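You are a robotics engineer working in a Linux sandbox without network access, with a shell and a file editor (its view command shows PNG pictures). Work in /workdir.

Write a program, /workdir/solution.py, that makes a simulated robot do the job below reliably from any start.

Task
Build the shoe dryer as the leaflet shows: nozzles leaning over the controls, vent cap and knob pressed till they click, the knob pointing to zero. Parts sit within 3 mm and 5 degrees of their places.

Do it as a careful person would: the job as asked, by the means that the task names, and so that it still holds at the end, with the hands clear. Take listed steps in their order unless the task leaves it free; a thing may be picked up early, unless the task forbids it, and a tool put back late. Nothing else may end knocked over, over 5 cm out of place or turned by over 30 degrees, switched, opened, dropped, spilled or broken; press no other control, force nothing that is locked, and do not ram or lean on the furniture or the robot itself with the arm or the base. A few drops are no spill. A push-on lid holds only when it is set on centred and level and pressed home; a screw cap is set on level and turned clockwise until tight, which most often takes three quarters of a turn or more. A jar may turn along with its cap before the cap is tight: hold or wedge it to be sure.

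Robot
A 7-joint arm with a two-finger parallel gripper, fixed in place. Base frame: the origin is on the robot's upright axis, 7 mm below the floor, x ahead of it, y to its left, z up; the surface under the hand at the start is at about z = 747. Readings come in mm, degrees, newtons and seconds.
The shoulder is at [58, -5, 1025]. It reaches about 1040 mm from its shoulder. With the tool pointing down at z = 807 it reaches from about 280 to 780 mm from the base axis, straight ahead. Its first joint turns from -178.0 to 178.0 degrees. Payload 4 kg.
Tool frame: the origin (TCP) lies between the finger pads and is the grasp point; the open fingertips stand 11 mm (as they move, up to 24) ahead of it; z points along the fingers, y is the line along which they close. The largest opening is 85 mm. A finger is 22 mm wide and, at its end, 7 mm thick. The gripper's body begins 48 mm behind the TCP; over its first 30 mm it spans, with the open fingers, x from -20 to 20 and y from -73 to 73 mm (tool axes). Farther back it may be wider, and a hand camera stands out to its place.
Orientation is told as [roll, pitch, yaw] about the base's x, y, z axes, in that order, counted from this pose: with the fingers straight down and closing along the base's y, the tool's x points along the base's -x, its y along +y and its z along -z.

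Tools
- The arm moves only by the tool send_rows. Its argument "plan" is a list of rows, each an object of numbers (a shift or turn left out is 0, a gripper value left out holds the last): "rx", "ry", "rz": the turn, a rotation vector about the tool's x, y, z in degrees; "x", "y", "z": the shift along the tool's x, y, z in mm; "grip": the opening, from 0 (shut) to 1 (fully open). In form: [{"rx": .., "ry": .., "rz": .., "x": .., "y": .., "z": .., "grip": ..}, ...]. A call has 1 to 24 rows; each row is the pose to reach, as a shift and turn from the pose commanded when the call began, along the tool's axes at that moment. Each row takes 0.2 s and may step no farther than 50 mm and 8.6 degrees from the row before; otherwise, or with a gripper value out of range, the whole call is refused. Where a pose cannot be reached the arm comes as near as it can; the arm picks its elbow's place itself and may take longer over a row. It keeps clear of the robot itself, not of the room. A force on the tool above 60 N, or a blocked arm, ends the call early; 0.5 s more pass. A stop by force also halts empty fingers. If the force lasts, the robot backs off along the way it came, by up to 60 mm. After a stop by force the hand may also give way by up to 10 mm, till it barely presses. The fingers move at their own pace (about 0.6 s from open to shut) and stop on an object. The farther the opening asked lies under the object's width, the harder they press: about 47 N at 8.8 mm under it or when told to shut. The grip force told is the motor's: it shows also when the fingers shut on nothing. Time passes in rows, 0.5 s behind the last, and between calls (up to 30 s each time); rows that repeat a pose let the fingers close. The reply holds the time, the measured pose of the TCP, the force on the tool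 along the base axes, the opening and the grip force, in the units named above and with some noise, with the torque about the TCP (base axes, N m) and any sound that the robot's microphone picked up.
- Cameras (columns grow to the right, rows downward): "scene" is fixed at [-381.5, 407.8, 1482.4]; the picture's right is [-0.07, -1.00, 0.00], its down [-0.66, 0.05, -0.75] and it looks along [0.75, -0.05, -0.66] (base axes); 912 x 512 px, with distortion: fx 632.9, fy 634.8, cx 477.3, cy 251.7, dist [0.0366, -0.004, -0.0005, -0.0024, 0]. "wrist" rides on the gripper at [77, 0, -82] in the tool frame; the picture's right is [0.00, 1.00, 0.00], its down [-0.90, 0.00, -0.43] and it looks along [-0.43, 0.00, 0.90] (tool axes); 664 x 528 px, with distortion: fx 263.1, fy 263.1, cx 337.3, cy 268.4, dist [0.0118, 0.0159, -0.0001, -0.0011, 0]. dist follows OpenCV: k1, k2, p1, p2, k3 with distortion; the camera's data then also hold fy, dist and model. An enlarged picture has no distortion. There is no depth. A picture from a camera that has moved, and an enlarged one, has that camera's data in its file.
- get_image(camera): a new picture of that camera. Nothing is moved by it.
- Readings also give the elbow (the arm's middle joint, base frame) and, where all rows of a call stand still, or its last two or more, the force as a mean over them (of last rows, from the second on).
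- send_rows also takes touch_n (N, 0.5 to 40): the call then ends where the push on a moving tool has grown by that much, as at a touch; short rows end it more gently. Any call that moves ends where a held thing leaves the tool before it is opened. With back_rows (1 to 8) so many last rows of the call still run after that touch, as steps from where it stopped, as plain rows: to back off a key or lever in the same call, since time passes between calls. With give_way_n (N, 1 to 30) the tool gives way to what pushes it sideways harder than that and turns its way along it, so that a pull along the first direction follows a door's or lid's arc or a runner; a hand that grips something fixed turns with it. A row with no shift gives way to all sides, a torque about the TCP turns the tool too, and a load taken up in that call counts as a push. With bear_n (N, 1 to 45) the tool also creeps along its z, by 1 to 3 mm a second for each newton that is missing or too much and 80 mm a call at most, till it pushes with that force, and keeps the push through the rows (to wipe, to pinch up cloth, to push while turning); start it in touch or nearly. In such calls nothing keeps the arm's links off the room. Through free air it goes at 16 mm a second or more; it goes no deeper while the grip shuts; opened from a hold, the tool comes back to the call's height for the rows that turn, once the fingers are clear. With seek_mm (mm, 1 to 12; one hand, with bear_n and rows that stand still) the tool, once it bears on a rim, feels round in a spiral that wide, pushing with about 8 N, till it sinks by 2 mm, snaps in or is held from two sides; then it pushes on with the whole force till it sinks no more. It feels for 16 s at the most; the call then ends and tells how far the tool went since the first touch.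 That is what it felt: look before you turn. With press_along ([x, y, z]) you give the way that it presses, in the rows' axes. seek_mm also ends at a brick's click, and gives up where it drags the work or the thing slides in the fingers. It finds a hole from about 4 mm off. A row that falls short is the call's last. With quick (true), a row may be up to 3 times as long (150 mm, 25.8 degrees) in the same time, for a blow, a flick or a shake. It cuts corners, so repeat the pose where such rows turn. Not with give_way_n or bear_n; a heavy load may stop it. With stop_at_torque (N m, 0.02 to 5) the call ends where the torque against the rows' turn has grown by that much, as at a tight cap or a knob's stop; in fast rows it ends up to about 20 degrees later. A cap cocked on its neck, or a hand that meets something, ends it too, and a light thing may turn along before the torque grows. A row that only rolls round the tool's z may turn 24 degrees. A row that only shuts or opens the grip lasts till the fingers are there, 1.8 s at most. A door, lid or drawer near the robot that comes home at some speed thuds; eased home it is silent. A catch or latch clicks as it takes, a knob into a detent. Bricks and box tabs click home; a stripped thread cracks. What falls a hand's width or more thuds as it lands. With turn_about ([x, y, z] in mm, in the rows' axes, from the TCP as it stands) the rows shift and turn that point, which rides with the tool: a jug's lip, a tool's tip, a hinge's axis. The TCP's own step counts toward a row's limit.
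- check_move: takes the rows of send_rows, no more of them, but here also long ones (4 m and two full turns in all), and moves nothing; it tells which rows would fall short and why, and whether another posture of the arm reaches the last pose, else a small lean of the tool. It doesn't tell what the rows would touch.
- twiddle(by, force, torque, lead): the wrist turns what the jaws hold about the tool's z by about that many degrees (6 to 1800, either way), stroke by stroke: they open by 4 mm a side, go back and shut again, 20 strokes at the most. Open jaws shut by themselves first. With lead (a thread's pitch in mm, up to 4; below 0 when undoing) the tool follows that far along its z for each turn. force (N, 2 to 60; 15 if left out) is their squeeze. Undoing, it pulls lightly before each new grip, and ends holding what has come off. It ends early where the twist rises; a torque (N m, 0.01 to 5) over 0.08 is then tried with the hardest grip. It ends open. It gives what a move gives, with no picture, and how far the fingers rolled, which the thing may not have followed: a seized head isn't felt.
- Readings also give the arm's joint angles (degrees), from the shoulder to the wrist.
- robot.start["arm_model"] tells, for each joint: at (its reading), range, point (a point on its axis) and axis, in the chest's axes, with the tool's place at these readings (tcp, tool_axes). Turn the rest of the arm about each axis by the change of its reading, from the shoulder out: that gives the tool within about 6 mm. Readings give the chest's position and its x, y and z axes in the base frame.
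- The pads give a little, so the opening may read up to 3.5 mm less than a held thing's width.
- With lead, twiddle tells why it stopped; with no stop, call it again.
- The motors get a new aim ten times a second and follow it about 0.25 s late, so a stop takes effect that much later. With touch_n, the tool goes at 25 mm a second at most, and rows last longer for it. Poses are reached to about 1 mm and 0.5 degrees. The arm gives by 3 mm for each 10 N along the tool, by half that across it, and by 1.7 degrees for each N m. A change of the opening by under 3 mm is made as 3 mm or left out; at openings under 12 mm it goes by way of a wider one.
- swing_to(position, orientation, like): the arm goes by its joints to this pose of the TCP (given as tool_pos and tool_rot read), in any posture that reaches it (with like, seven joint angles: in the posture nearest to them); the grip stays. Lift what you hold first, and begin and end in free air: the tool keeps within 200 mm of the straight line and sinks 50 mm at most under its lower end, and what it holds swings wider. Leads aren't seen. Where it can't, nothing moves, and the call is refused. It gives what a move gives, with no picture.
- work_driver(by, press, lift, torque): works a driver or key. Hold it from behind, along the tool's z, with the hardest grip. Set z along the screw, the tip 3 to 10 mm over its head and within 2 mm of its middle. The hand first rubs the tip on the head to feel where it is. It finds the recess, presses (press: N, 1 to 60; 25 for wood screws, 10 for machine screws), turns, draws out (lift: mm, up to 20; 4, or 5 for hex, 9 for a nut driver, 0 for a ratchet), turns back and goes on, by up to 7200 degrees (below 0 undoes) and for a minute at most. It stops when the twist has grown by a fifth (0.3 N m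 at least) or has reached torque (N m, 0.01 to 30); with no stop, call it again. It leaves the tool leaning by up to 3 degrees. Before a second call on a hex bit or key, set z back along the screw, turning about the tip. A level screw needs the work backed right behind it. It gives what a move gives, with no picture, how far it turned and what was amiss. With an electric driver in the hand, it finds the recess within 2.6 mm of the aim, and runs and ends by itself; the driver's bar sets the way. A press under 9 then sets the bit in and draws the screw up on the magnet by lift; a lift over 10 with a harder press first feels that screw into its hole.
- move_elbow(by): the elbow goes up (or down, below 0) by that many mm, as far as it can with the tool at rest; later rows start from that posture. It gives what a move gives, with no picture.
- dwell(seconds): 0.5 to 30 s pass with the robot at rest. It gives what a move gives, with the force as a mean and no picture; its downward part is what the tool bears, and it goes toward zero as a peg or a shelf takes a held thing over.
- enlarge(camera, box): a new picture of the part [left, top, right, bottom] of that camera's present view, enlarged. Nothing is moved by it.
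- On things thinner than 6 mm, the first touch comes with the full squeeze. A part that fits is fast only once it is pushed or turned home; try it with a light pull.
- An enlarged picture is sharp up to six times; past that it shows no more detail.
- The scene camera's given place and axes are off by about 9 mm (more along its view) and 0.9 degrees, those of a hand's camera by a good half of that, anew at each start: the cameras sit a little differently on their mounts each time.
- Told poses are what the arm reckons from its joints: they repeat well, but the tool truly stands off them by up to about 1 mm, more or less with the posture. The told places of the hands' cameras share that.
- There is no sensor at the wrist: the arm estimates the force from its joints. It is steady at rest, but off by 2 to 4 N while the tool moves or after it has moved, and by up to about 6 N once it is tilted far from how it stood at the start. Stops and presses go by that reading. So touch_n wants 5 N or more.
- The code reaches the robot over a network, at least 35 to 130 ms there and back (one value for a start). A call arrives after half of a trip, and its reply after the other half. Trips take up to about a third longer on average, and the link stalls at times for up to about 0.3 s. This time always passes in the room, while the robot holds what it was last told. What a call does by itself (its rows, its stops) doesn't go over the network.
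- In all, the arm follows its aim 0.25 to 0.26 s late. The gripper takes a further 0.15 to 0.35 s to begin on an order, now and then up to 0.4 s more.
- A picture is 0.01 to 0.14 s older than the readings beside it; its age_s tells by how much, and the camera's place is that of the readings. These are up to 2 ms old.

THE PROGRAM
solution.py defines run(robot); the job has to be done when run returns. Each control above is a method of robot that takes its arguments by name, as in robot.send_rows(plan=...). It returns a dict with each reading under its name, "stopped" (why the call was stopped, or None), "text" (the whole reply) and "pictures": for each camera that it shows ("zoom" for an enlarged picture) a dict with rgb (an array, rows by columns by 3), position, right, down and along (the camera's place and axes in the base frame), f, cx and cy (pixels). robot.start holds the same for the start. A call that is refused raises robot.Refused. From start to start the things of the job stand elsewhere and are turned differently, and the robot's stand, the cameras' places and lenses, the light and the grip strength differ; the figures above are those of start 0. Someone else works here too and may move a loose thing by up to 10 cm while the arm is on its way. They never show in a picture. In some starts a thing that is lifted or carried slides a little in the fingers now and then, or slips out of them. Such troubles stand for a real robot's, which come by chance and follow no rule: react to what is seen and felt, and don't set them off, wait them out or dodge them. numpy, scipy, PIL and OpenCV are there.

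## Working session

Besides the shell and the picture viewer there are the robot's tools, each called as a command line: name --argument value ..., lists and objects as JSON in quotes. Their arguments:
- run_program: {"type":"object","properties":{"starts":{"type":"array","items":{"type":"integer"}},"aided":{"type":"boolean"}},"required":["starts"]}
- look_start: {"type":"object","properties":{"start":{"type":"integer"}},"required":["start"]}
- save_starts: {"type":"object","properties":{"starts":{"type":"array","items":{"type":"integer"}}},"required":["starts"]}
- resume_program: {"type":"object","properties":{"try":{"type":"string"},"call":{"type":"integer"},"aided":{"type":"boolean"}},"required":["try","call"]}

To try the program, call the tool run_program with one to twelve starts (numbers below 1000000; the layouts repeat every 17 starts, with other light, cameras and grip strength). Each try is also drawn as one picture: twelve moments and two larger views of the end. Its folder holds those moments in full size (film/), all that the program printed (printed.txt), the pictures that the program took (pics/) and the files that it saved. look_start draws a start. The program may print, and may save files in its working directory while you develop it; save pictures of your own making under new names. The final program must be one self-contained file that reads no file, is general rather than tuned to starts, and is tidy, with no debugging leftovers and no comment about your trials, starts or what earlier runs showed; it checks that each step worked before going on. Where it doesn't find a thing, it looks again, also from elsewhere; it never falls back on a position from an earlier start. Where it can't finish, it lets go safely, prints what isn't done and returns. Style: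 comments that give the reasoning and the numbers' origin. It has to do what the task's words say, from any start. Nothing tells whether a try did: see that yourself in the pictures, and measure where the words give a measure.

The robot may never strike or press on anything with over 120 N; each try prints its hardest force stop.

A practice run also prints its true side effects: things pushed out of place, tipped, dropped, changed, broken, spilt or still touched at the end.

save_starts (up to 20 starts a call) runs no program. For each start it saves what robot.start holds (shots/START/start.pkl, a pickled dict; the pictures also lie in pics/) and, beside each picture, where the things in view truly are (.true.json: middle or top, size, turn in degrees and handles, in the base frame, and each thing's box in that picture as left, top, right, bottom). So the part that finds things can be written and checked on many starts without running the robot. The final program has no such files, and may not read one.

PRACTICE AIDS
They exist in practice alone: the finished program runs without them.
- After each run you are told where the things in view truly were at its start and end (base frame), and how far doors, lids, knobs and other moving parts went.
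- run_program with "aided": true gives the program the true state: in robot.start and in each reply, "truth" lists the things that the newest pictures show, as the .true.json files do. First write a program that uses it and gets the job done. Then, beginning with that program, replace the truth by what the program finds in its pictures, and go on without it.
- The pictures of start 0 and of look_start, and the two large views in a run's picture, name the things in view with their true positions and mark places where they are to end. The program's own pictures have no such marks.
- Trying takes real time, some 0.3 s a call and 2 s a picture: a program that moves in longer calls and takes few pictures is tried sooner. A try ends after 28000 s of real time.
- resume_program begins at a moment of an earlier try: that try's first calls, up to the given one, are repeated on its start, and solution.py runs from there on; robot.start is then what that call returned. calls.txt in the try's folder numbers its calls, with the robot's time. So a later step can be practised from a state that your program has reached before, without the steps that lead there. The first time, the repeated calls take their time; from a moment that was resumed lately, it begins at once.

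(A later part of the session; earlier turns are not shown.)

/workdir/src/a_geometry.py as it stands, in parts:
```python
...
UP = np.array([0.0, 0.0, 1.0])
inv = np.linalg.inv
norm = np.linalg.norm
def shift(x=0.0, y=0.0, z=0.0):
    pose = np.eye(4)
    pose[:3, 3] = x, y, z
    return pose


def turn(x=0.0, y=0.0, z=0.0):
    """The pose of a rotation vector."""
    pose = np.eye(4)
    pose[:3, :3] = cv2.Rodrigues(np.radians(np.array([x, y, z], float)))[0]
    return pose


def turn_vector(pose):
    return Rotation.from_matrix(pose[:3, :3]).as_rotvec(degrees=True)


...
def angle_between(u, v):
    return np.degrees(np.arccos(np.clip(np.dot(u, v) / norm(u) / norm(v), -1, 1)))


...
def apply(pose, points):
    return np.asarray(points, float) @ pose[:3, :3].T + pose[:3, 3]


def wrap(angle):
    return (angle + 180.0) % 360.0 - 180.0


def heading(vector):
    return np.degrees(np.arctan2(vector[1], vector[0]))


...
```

View /workdir/pics/m2.png

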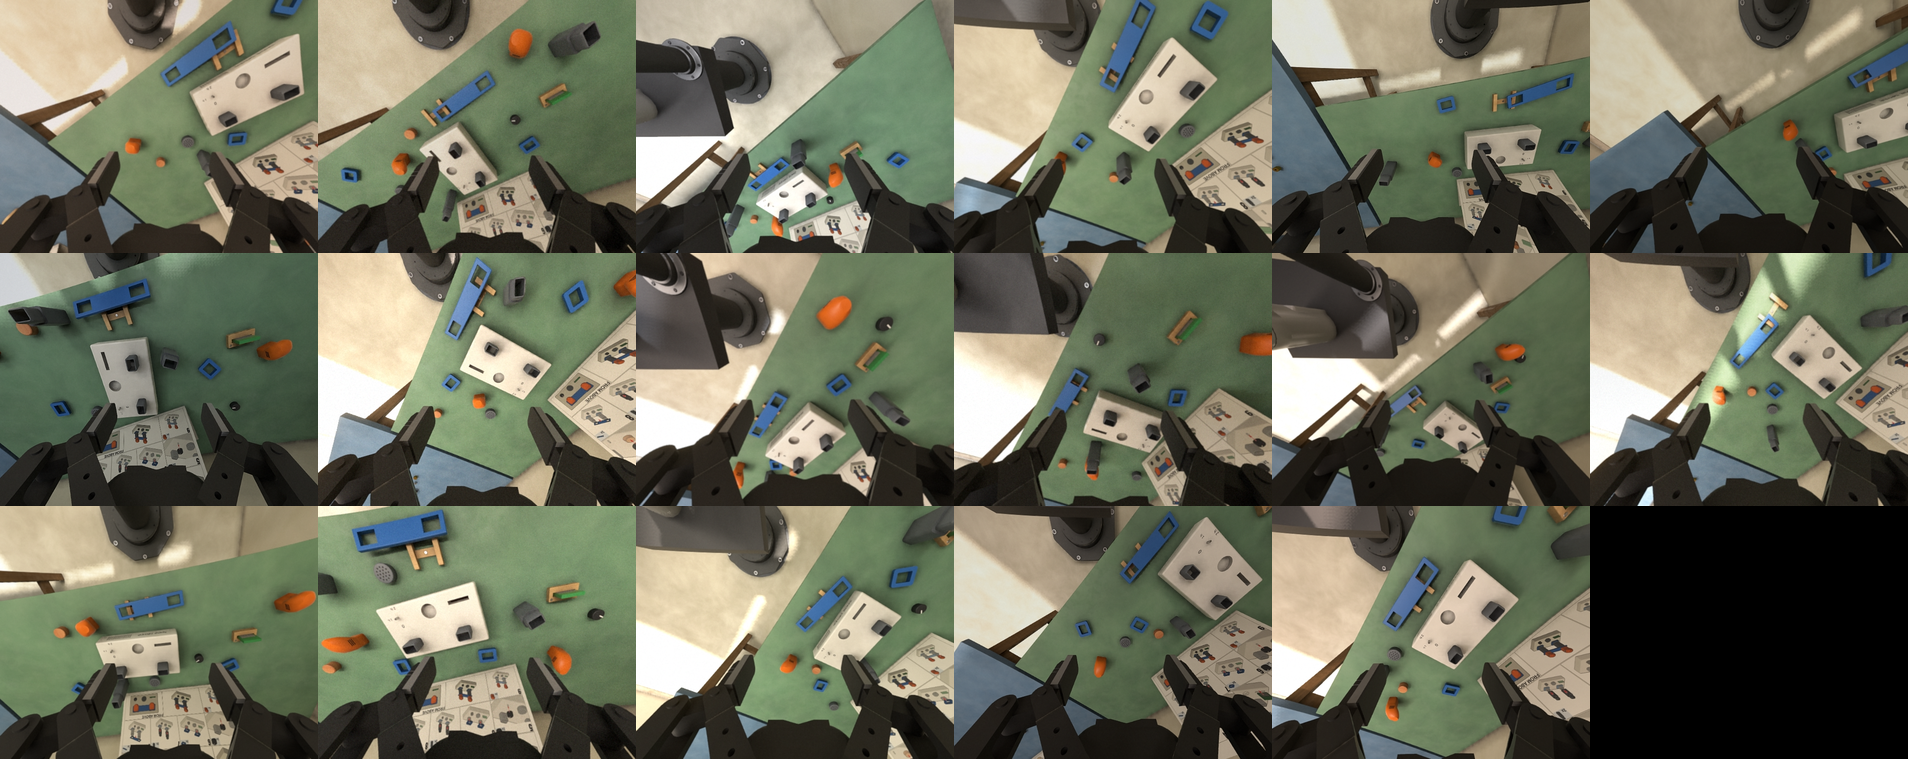

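View /workdir/pics/m.png

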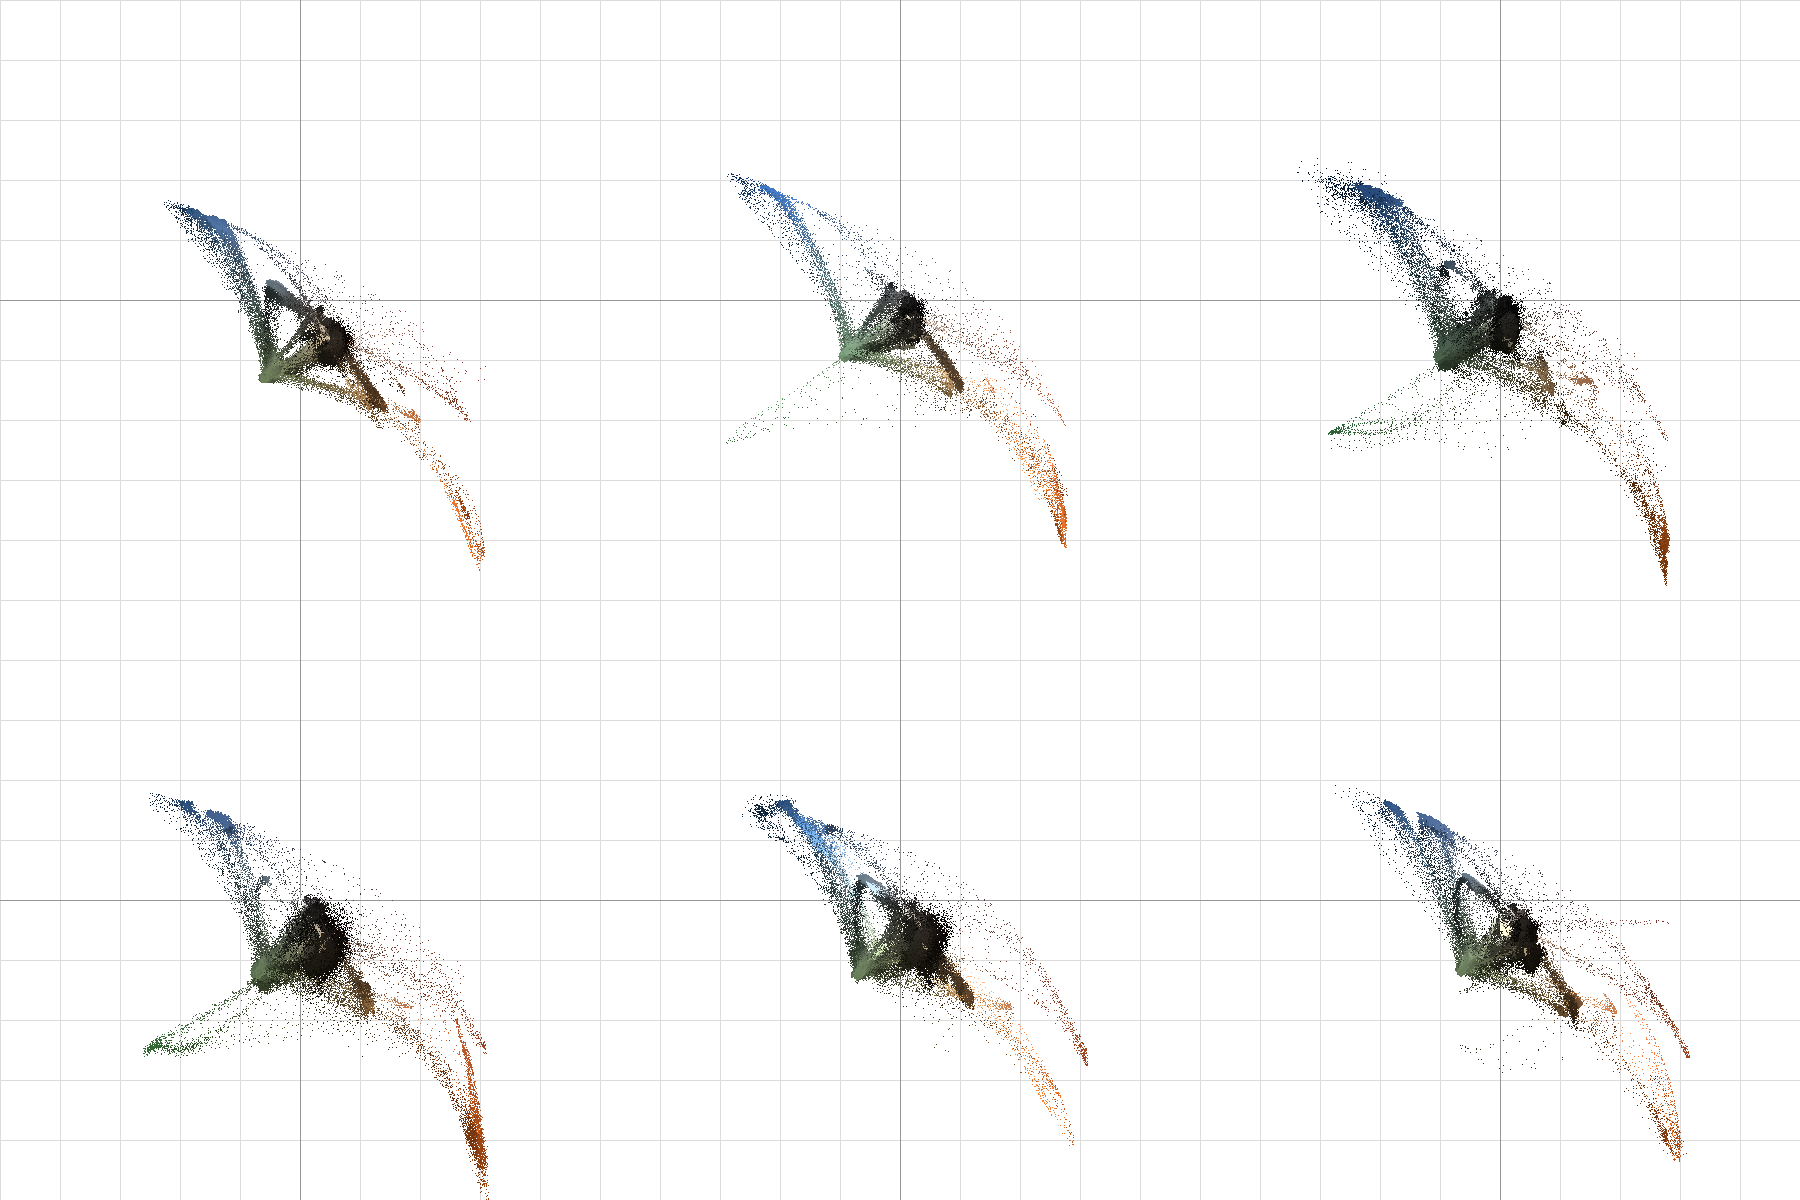

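```bash
cd /workdir && cat > src/c_arm.py <<'E'


# ---------------------------------------------------------------------------
# The arm and the hand
# ---------------------------------------------------------------------------

FINGERS_DOWN = turn(y=180)
OPENING = 85.0
ROW_KEYS = ("x", "y", "z", "rx", "ry", "rz")


def fingertip(width):
    """How far the tips stand ahead of the TCP: they swing on links of 57.5 mm,
    from 11 mm when open to 24 mm when shut."""
    return np.sqrt(57.5 ** 2 - (width / 2 - 5.6) ** 2) - 33.0


def box(x, y, z):
    """A box from its three spans, as (pose of its middle, half sizes)."""
    spans = np.array([x, y, z], float)
    return shift(*spans.mean(1)), np.abs(spans[:, 1] - spans[:, 0]) / 2


def link(start, end, half_x, half_thick):
    """A box round a finger link whose pivots lie at these (y, z)."""
    (y0, z0), (y1, z1) = start, end
    pose = shift(0, (y0 + y1) / 2, (z0 + z1) / 2) @ turn(x=heading([y1 - y0, z1 - z0]))
    return pose, np.array([half_x, np.hypot(y1 - y0, z1 - z0) / 2 + 6, half_thick])


def hand_boxes(width):
    """The hand in the tool frame, measured in pictures of it; the pads come first."""
    tip, gap = fingertip(width), width / 2
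    boxes = [box((-11, 11), (s * gap, s * (gap + 7)), (tip - 37.5, tip)) for s in (1, -1)]
    swing = np.arccos((gap - 5.6) / 57.5) - 0.99
    for s in (1, -1):
        crank = (s * (30.6 + 31.7 * np.cos(swing)), -83.5 + 31.7 * np.sin(swing))
        inner, outer = (s * (gap + 7.6), tip - 44.5), (s * (gap + 25.6), tip - 51)
        boxes += [box((-8, 8), (s * (gap + 7), s * (gap + 13)), (tip - 38, tip - 3)),
                  link((s * 13.2, -77.5), inner, 19.5, 6),
                  link(inner, outer, 14, 9),
                  link(crank, outer, 14, 6)]
    return boxes + [box((-20, 20), (-58, 58), (-92, -64)),            # palm and cranks
                    box((-39, 39), (-42, 42), (-135, -88)),           # motor housing
                    box((-58, -30), (-18, 18), (-113, -73)),          # plug box
                    (shift(83, 0, -95) @ turn(y=-25.5), np.array([14.0, 14.0, 14.0])),  # camera
                    box((35, 75), (-7, 7), (-122, -95)),              # its bracket
                    box((35, 82), (-47, 47), (-165, -133)),           # the wrist's sensor head
                    box((-43, 43), (-43, 43), (-355, -135))]          # wrist


class Arm:
    """Moves the tool and keeps track of the commanded pose, on which rows build."""

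    def __init__(self, robot):
        self.robot = robot
        self.reading = robot.start
        self.aim = self.pose
        self.heard = ""
        model = robot.start["arm_model"]
        points = np.array(model["point"])
        self.shoulder = np.array(robot.start["chest position"]) + [*points[0, :2], points[1, 2]]
        self.upper_arm = norm(points[3] - points[1])
        self.forearm = norm(points[5] - points[3])
        self.hand = norm(model["tcp"] - points[5])

    @property
    def pose(self):
        roll, pitch, yaw = self.reading["tool_rot"]
        return (shift(*self.reading["tool_pos"]) @ turn(z=yaw) @ turn(y=pitch) @ turn(x=roll)
                @ FINGERS_DOWN)

    @property
    def width(self):
        return self.reading["width"]

    def joints(self, pose):
        """Joint angles for a tool pose with the elbow up, or None beyond reach."""
        wrist = apply(pose, [0, 0, -self.hand]) - self.shoulder
        a, b, span = self.upper_arm, self.forearm, norm(wrist)
        if not a - b < span < a + b:
            return None
        bend = np.degrees(np.arccos((span ** 2 - a ** 2 - b ** 2) / (2 * a * b)))
        lean = angle_between(UP, wrist) - np.degrees(
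            np.arccos((span ** 2 + a ** 2 - b ** 2) / (2 * a * span)))
        rest = (turn(z=heading(wrist)) @ turn(y=lean + bend))[:3, :3].T @ pose[:3, :3]
        twist = (heading(rest[:, 2]) + 90) % 180 - 90
        rest = turn(z=-twist)[:3, :3] @ rest
        nod = heading([rest[2, 2], rest[0, 2]])
        roll = heading((turn(y=-nod)[:3, :3] @ rest)[:, 0])
        return np.array([heading(wrist), lean, 0.0, bend, -twist, nod, wrap(90 - roll)])

    def note(self, reading):
        self.reading = reading
        self.heard += reading["text"]
        return reading

    def swing(self, pose):
        angles = Rotation.from_matrix((pose @ FINGERS_DOWN)[:3, :3]).as_euler("xyz", degrees=True)
        self.note(self.robot.swing_to(position=pose[:3, 3].tolist(), orientation=angles.tolist(),
                                      like=self.joints(pose).tolist()))
        self.aim = pose

    def send(self, poses, **options):
        back = inv(self.aim)
        rows = [dict(zip(ROW_KEYS, map(float, [*step[:3, 3], *turn_vector(step)])))
                for step in (back @ pose for pose in poses)]
        self.note(self.robot.send_rows(plan=rows, **options))
        self.aim = poses[-1]
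E
cat src/a_geometry.py src/c_arm.py - > solution.py <<'E'
import pickle,time
def run(robot):
    a=Arm(robot);out=[]
    th={t['name']:t for t in robot.start['truth']}
    az0=th['air filter']['yaw']+90
    def log(s):
        print(s,(a.pose[:3,3]-a.aim[:3,3]).round(1),turn_vector(inv(a.aim)@a.pose).round(1),np.round(a.reading['joint angles']),a.joints(a.aim).round(),a.reading['time'],a.reading['stopped'],round(time.time()-t0,1))
    t0=time.time()
    for d in (-48,-16,16,48):
        T=shift(60,0,740+440)@turn(z=az0+d)@shift(450)@turn(y=-15)@turn(z=180)@FINGERS_DOWN
        try: a.swing(T)
        except robot.Refused as e: print('refused',e);continue
        log('swing')
        r=robot.get_image(camera='wrist');out.append(dict(pic=r['pictures']['wrist'],truth=r['truth'],T=a.pose,width=a.width))
    print(a.reading['text'])
    T=shift(60,0,740+200)@turn(z=az0)@shift(400)@turn(z=180)@FINGERS_DOWN
    a.swing(T);log('swing')
    for i in range(6):
        a.send([a.aim@shift(z=k*(5 if i%2 else -5)) for k in (1,2,3,4)]);log('row')
    pickle.dump(dict(start=robot.start,views=out),open('views.pkl','wb'))
E
```

```text
(no output)
```

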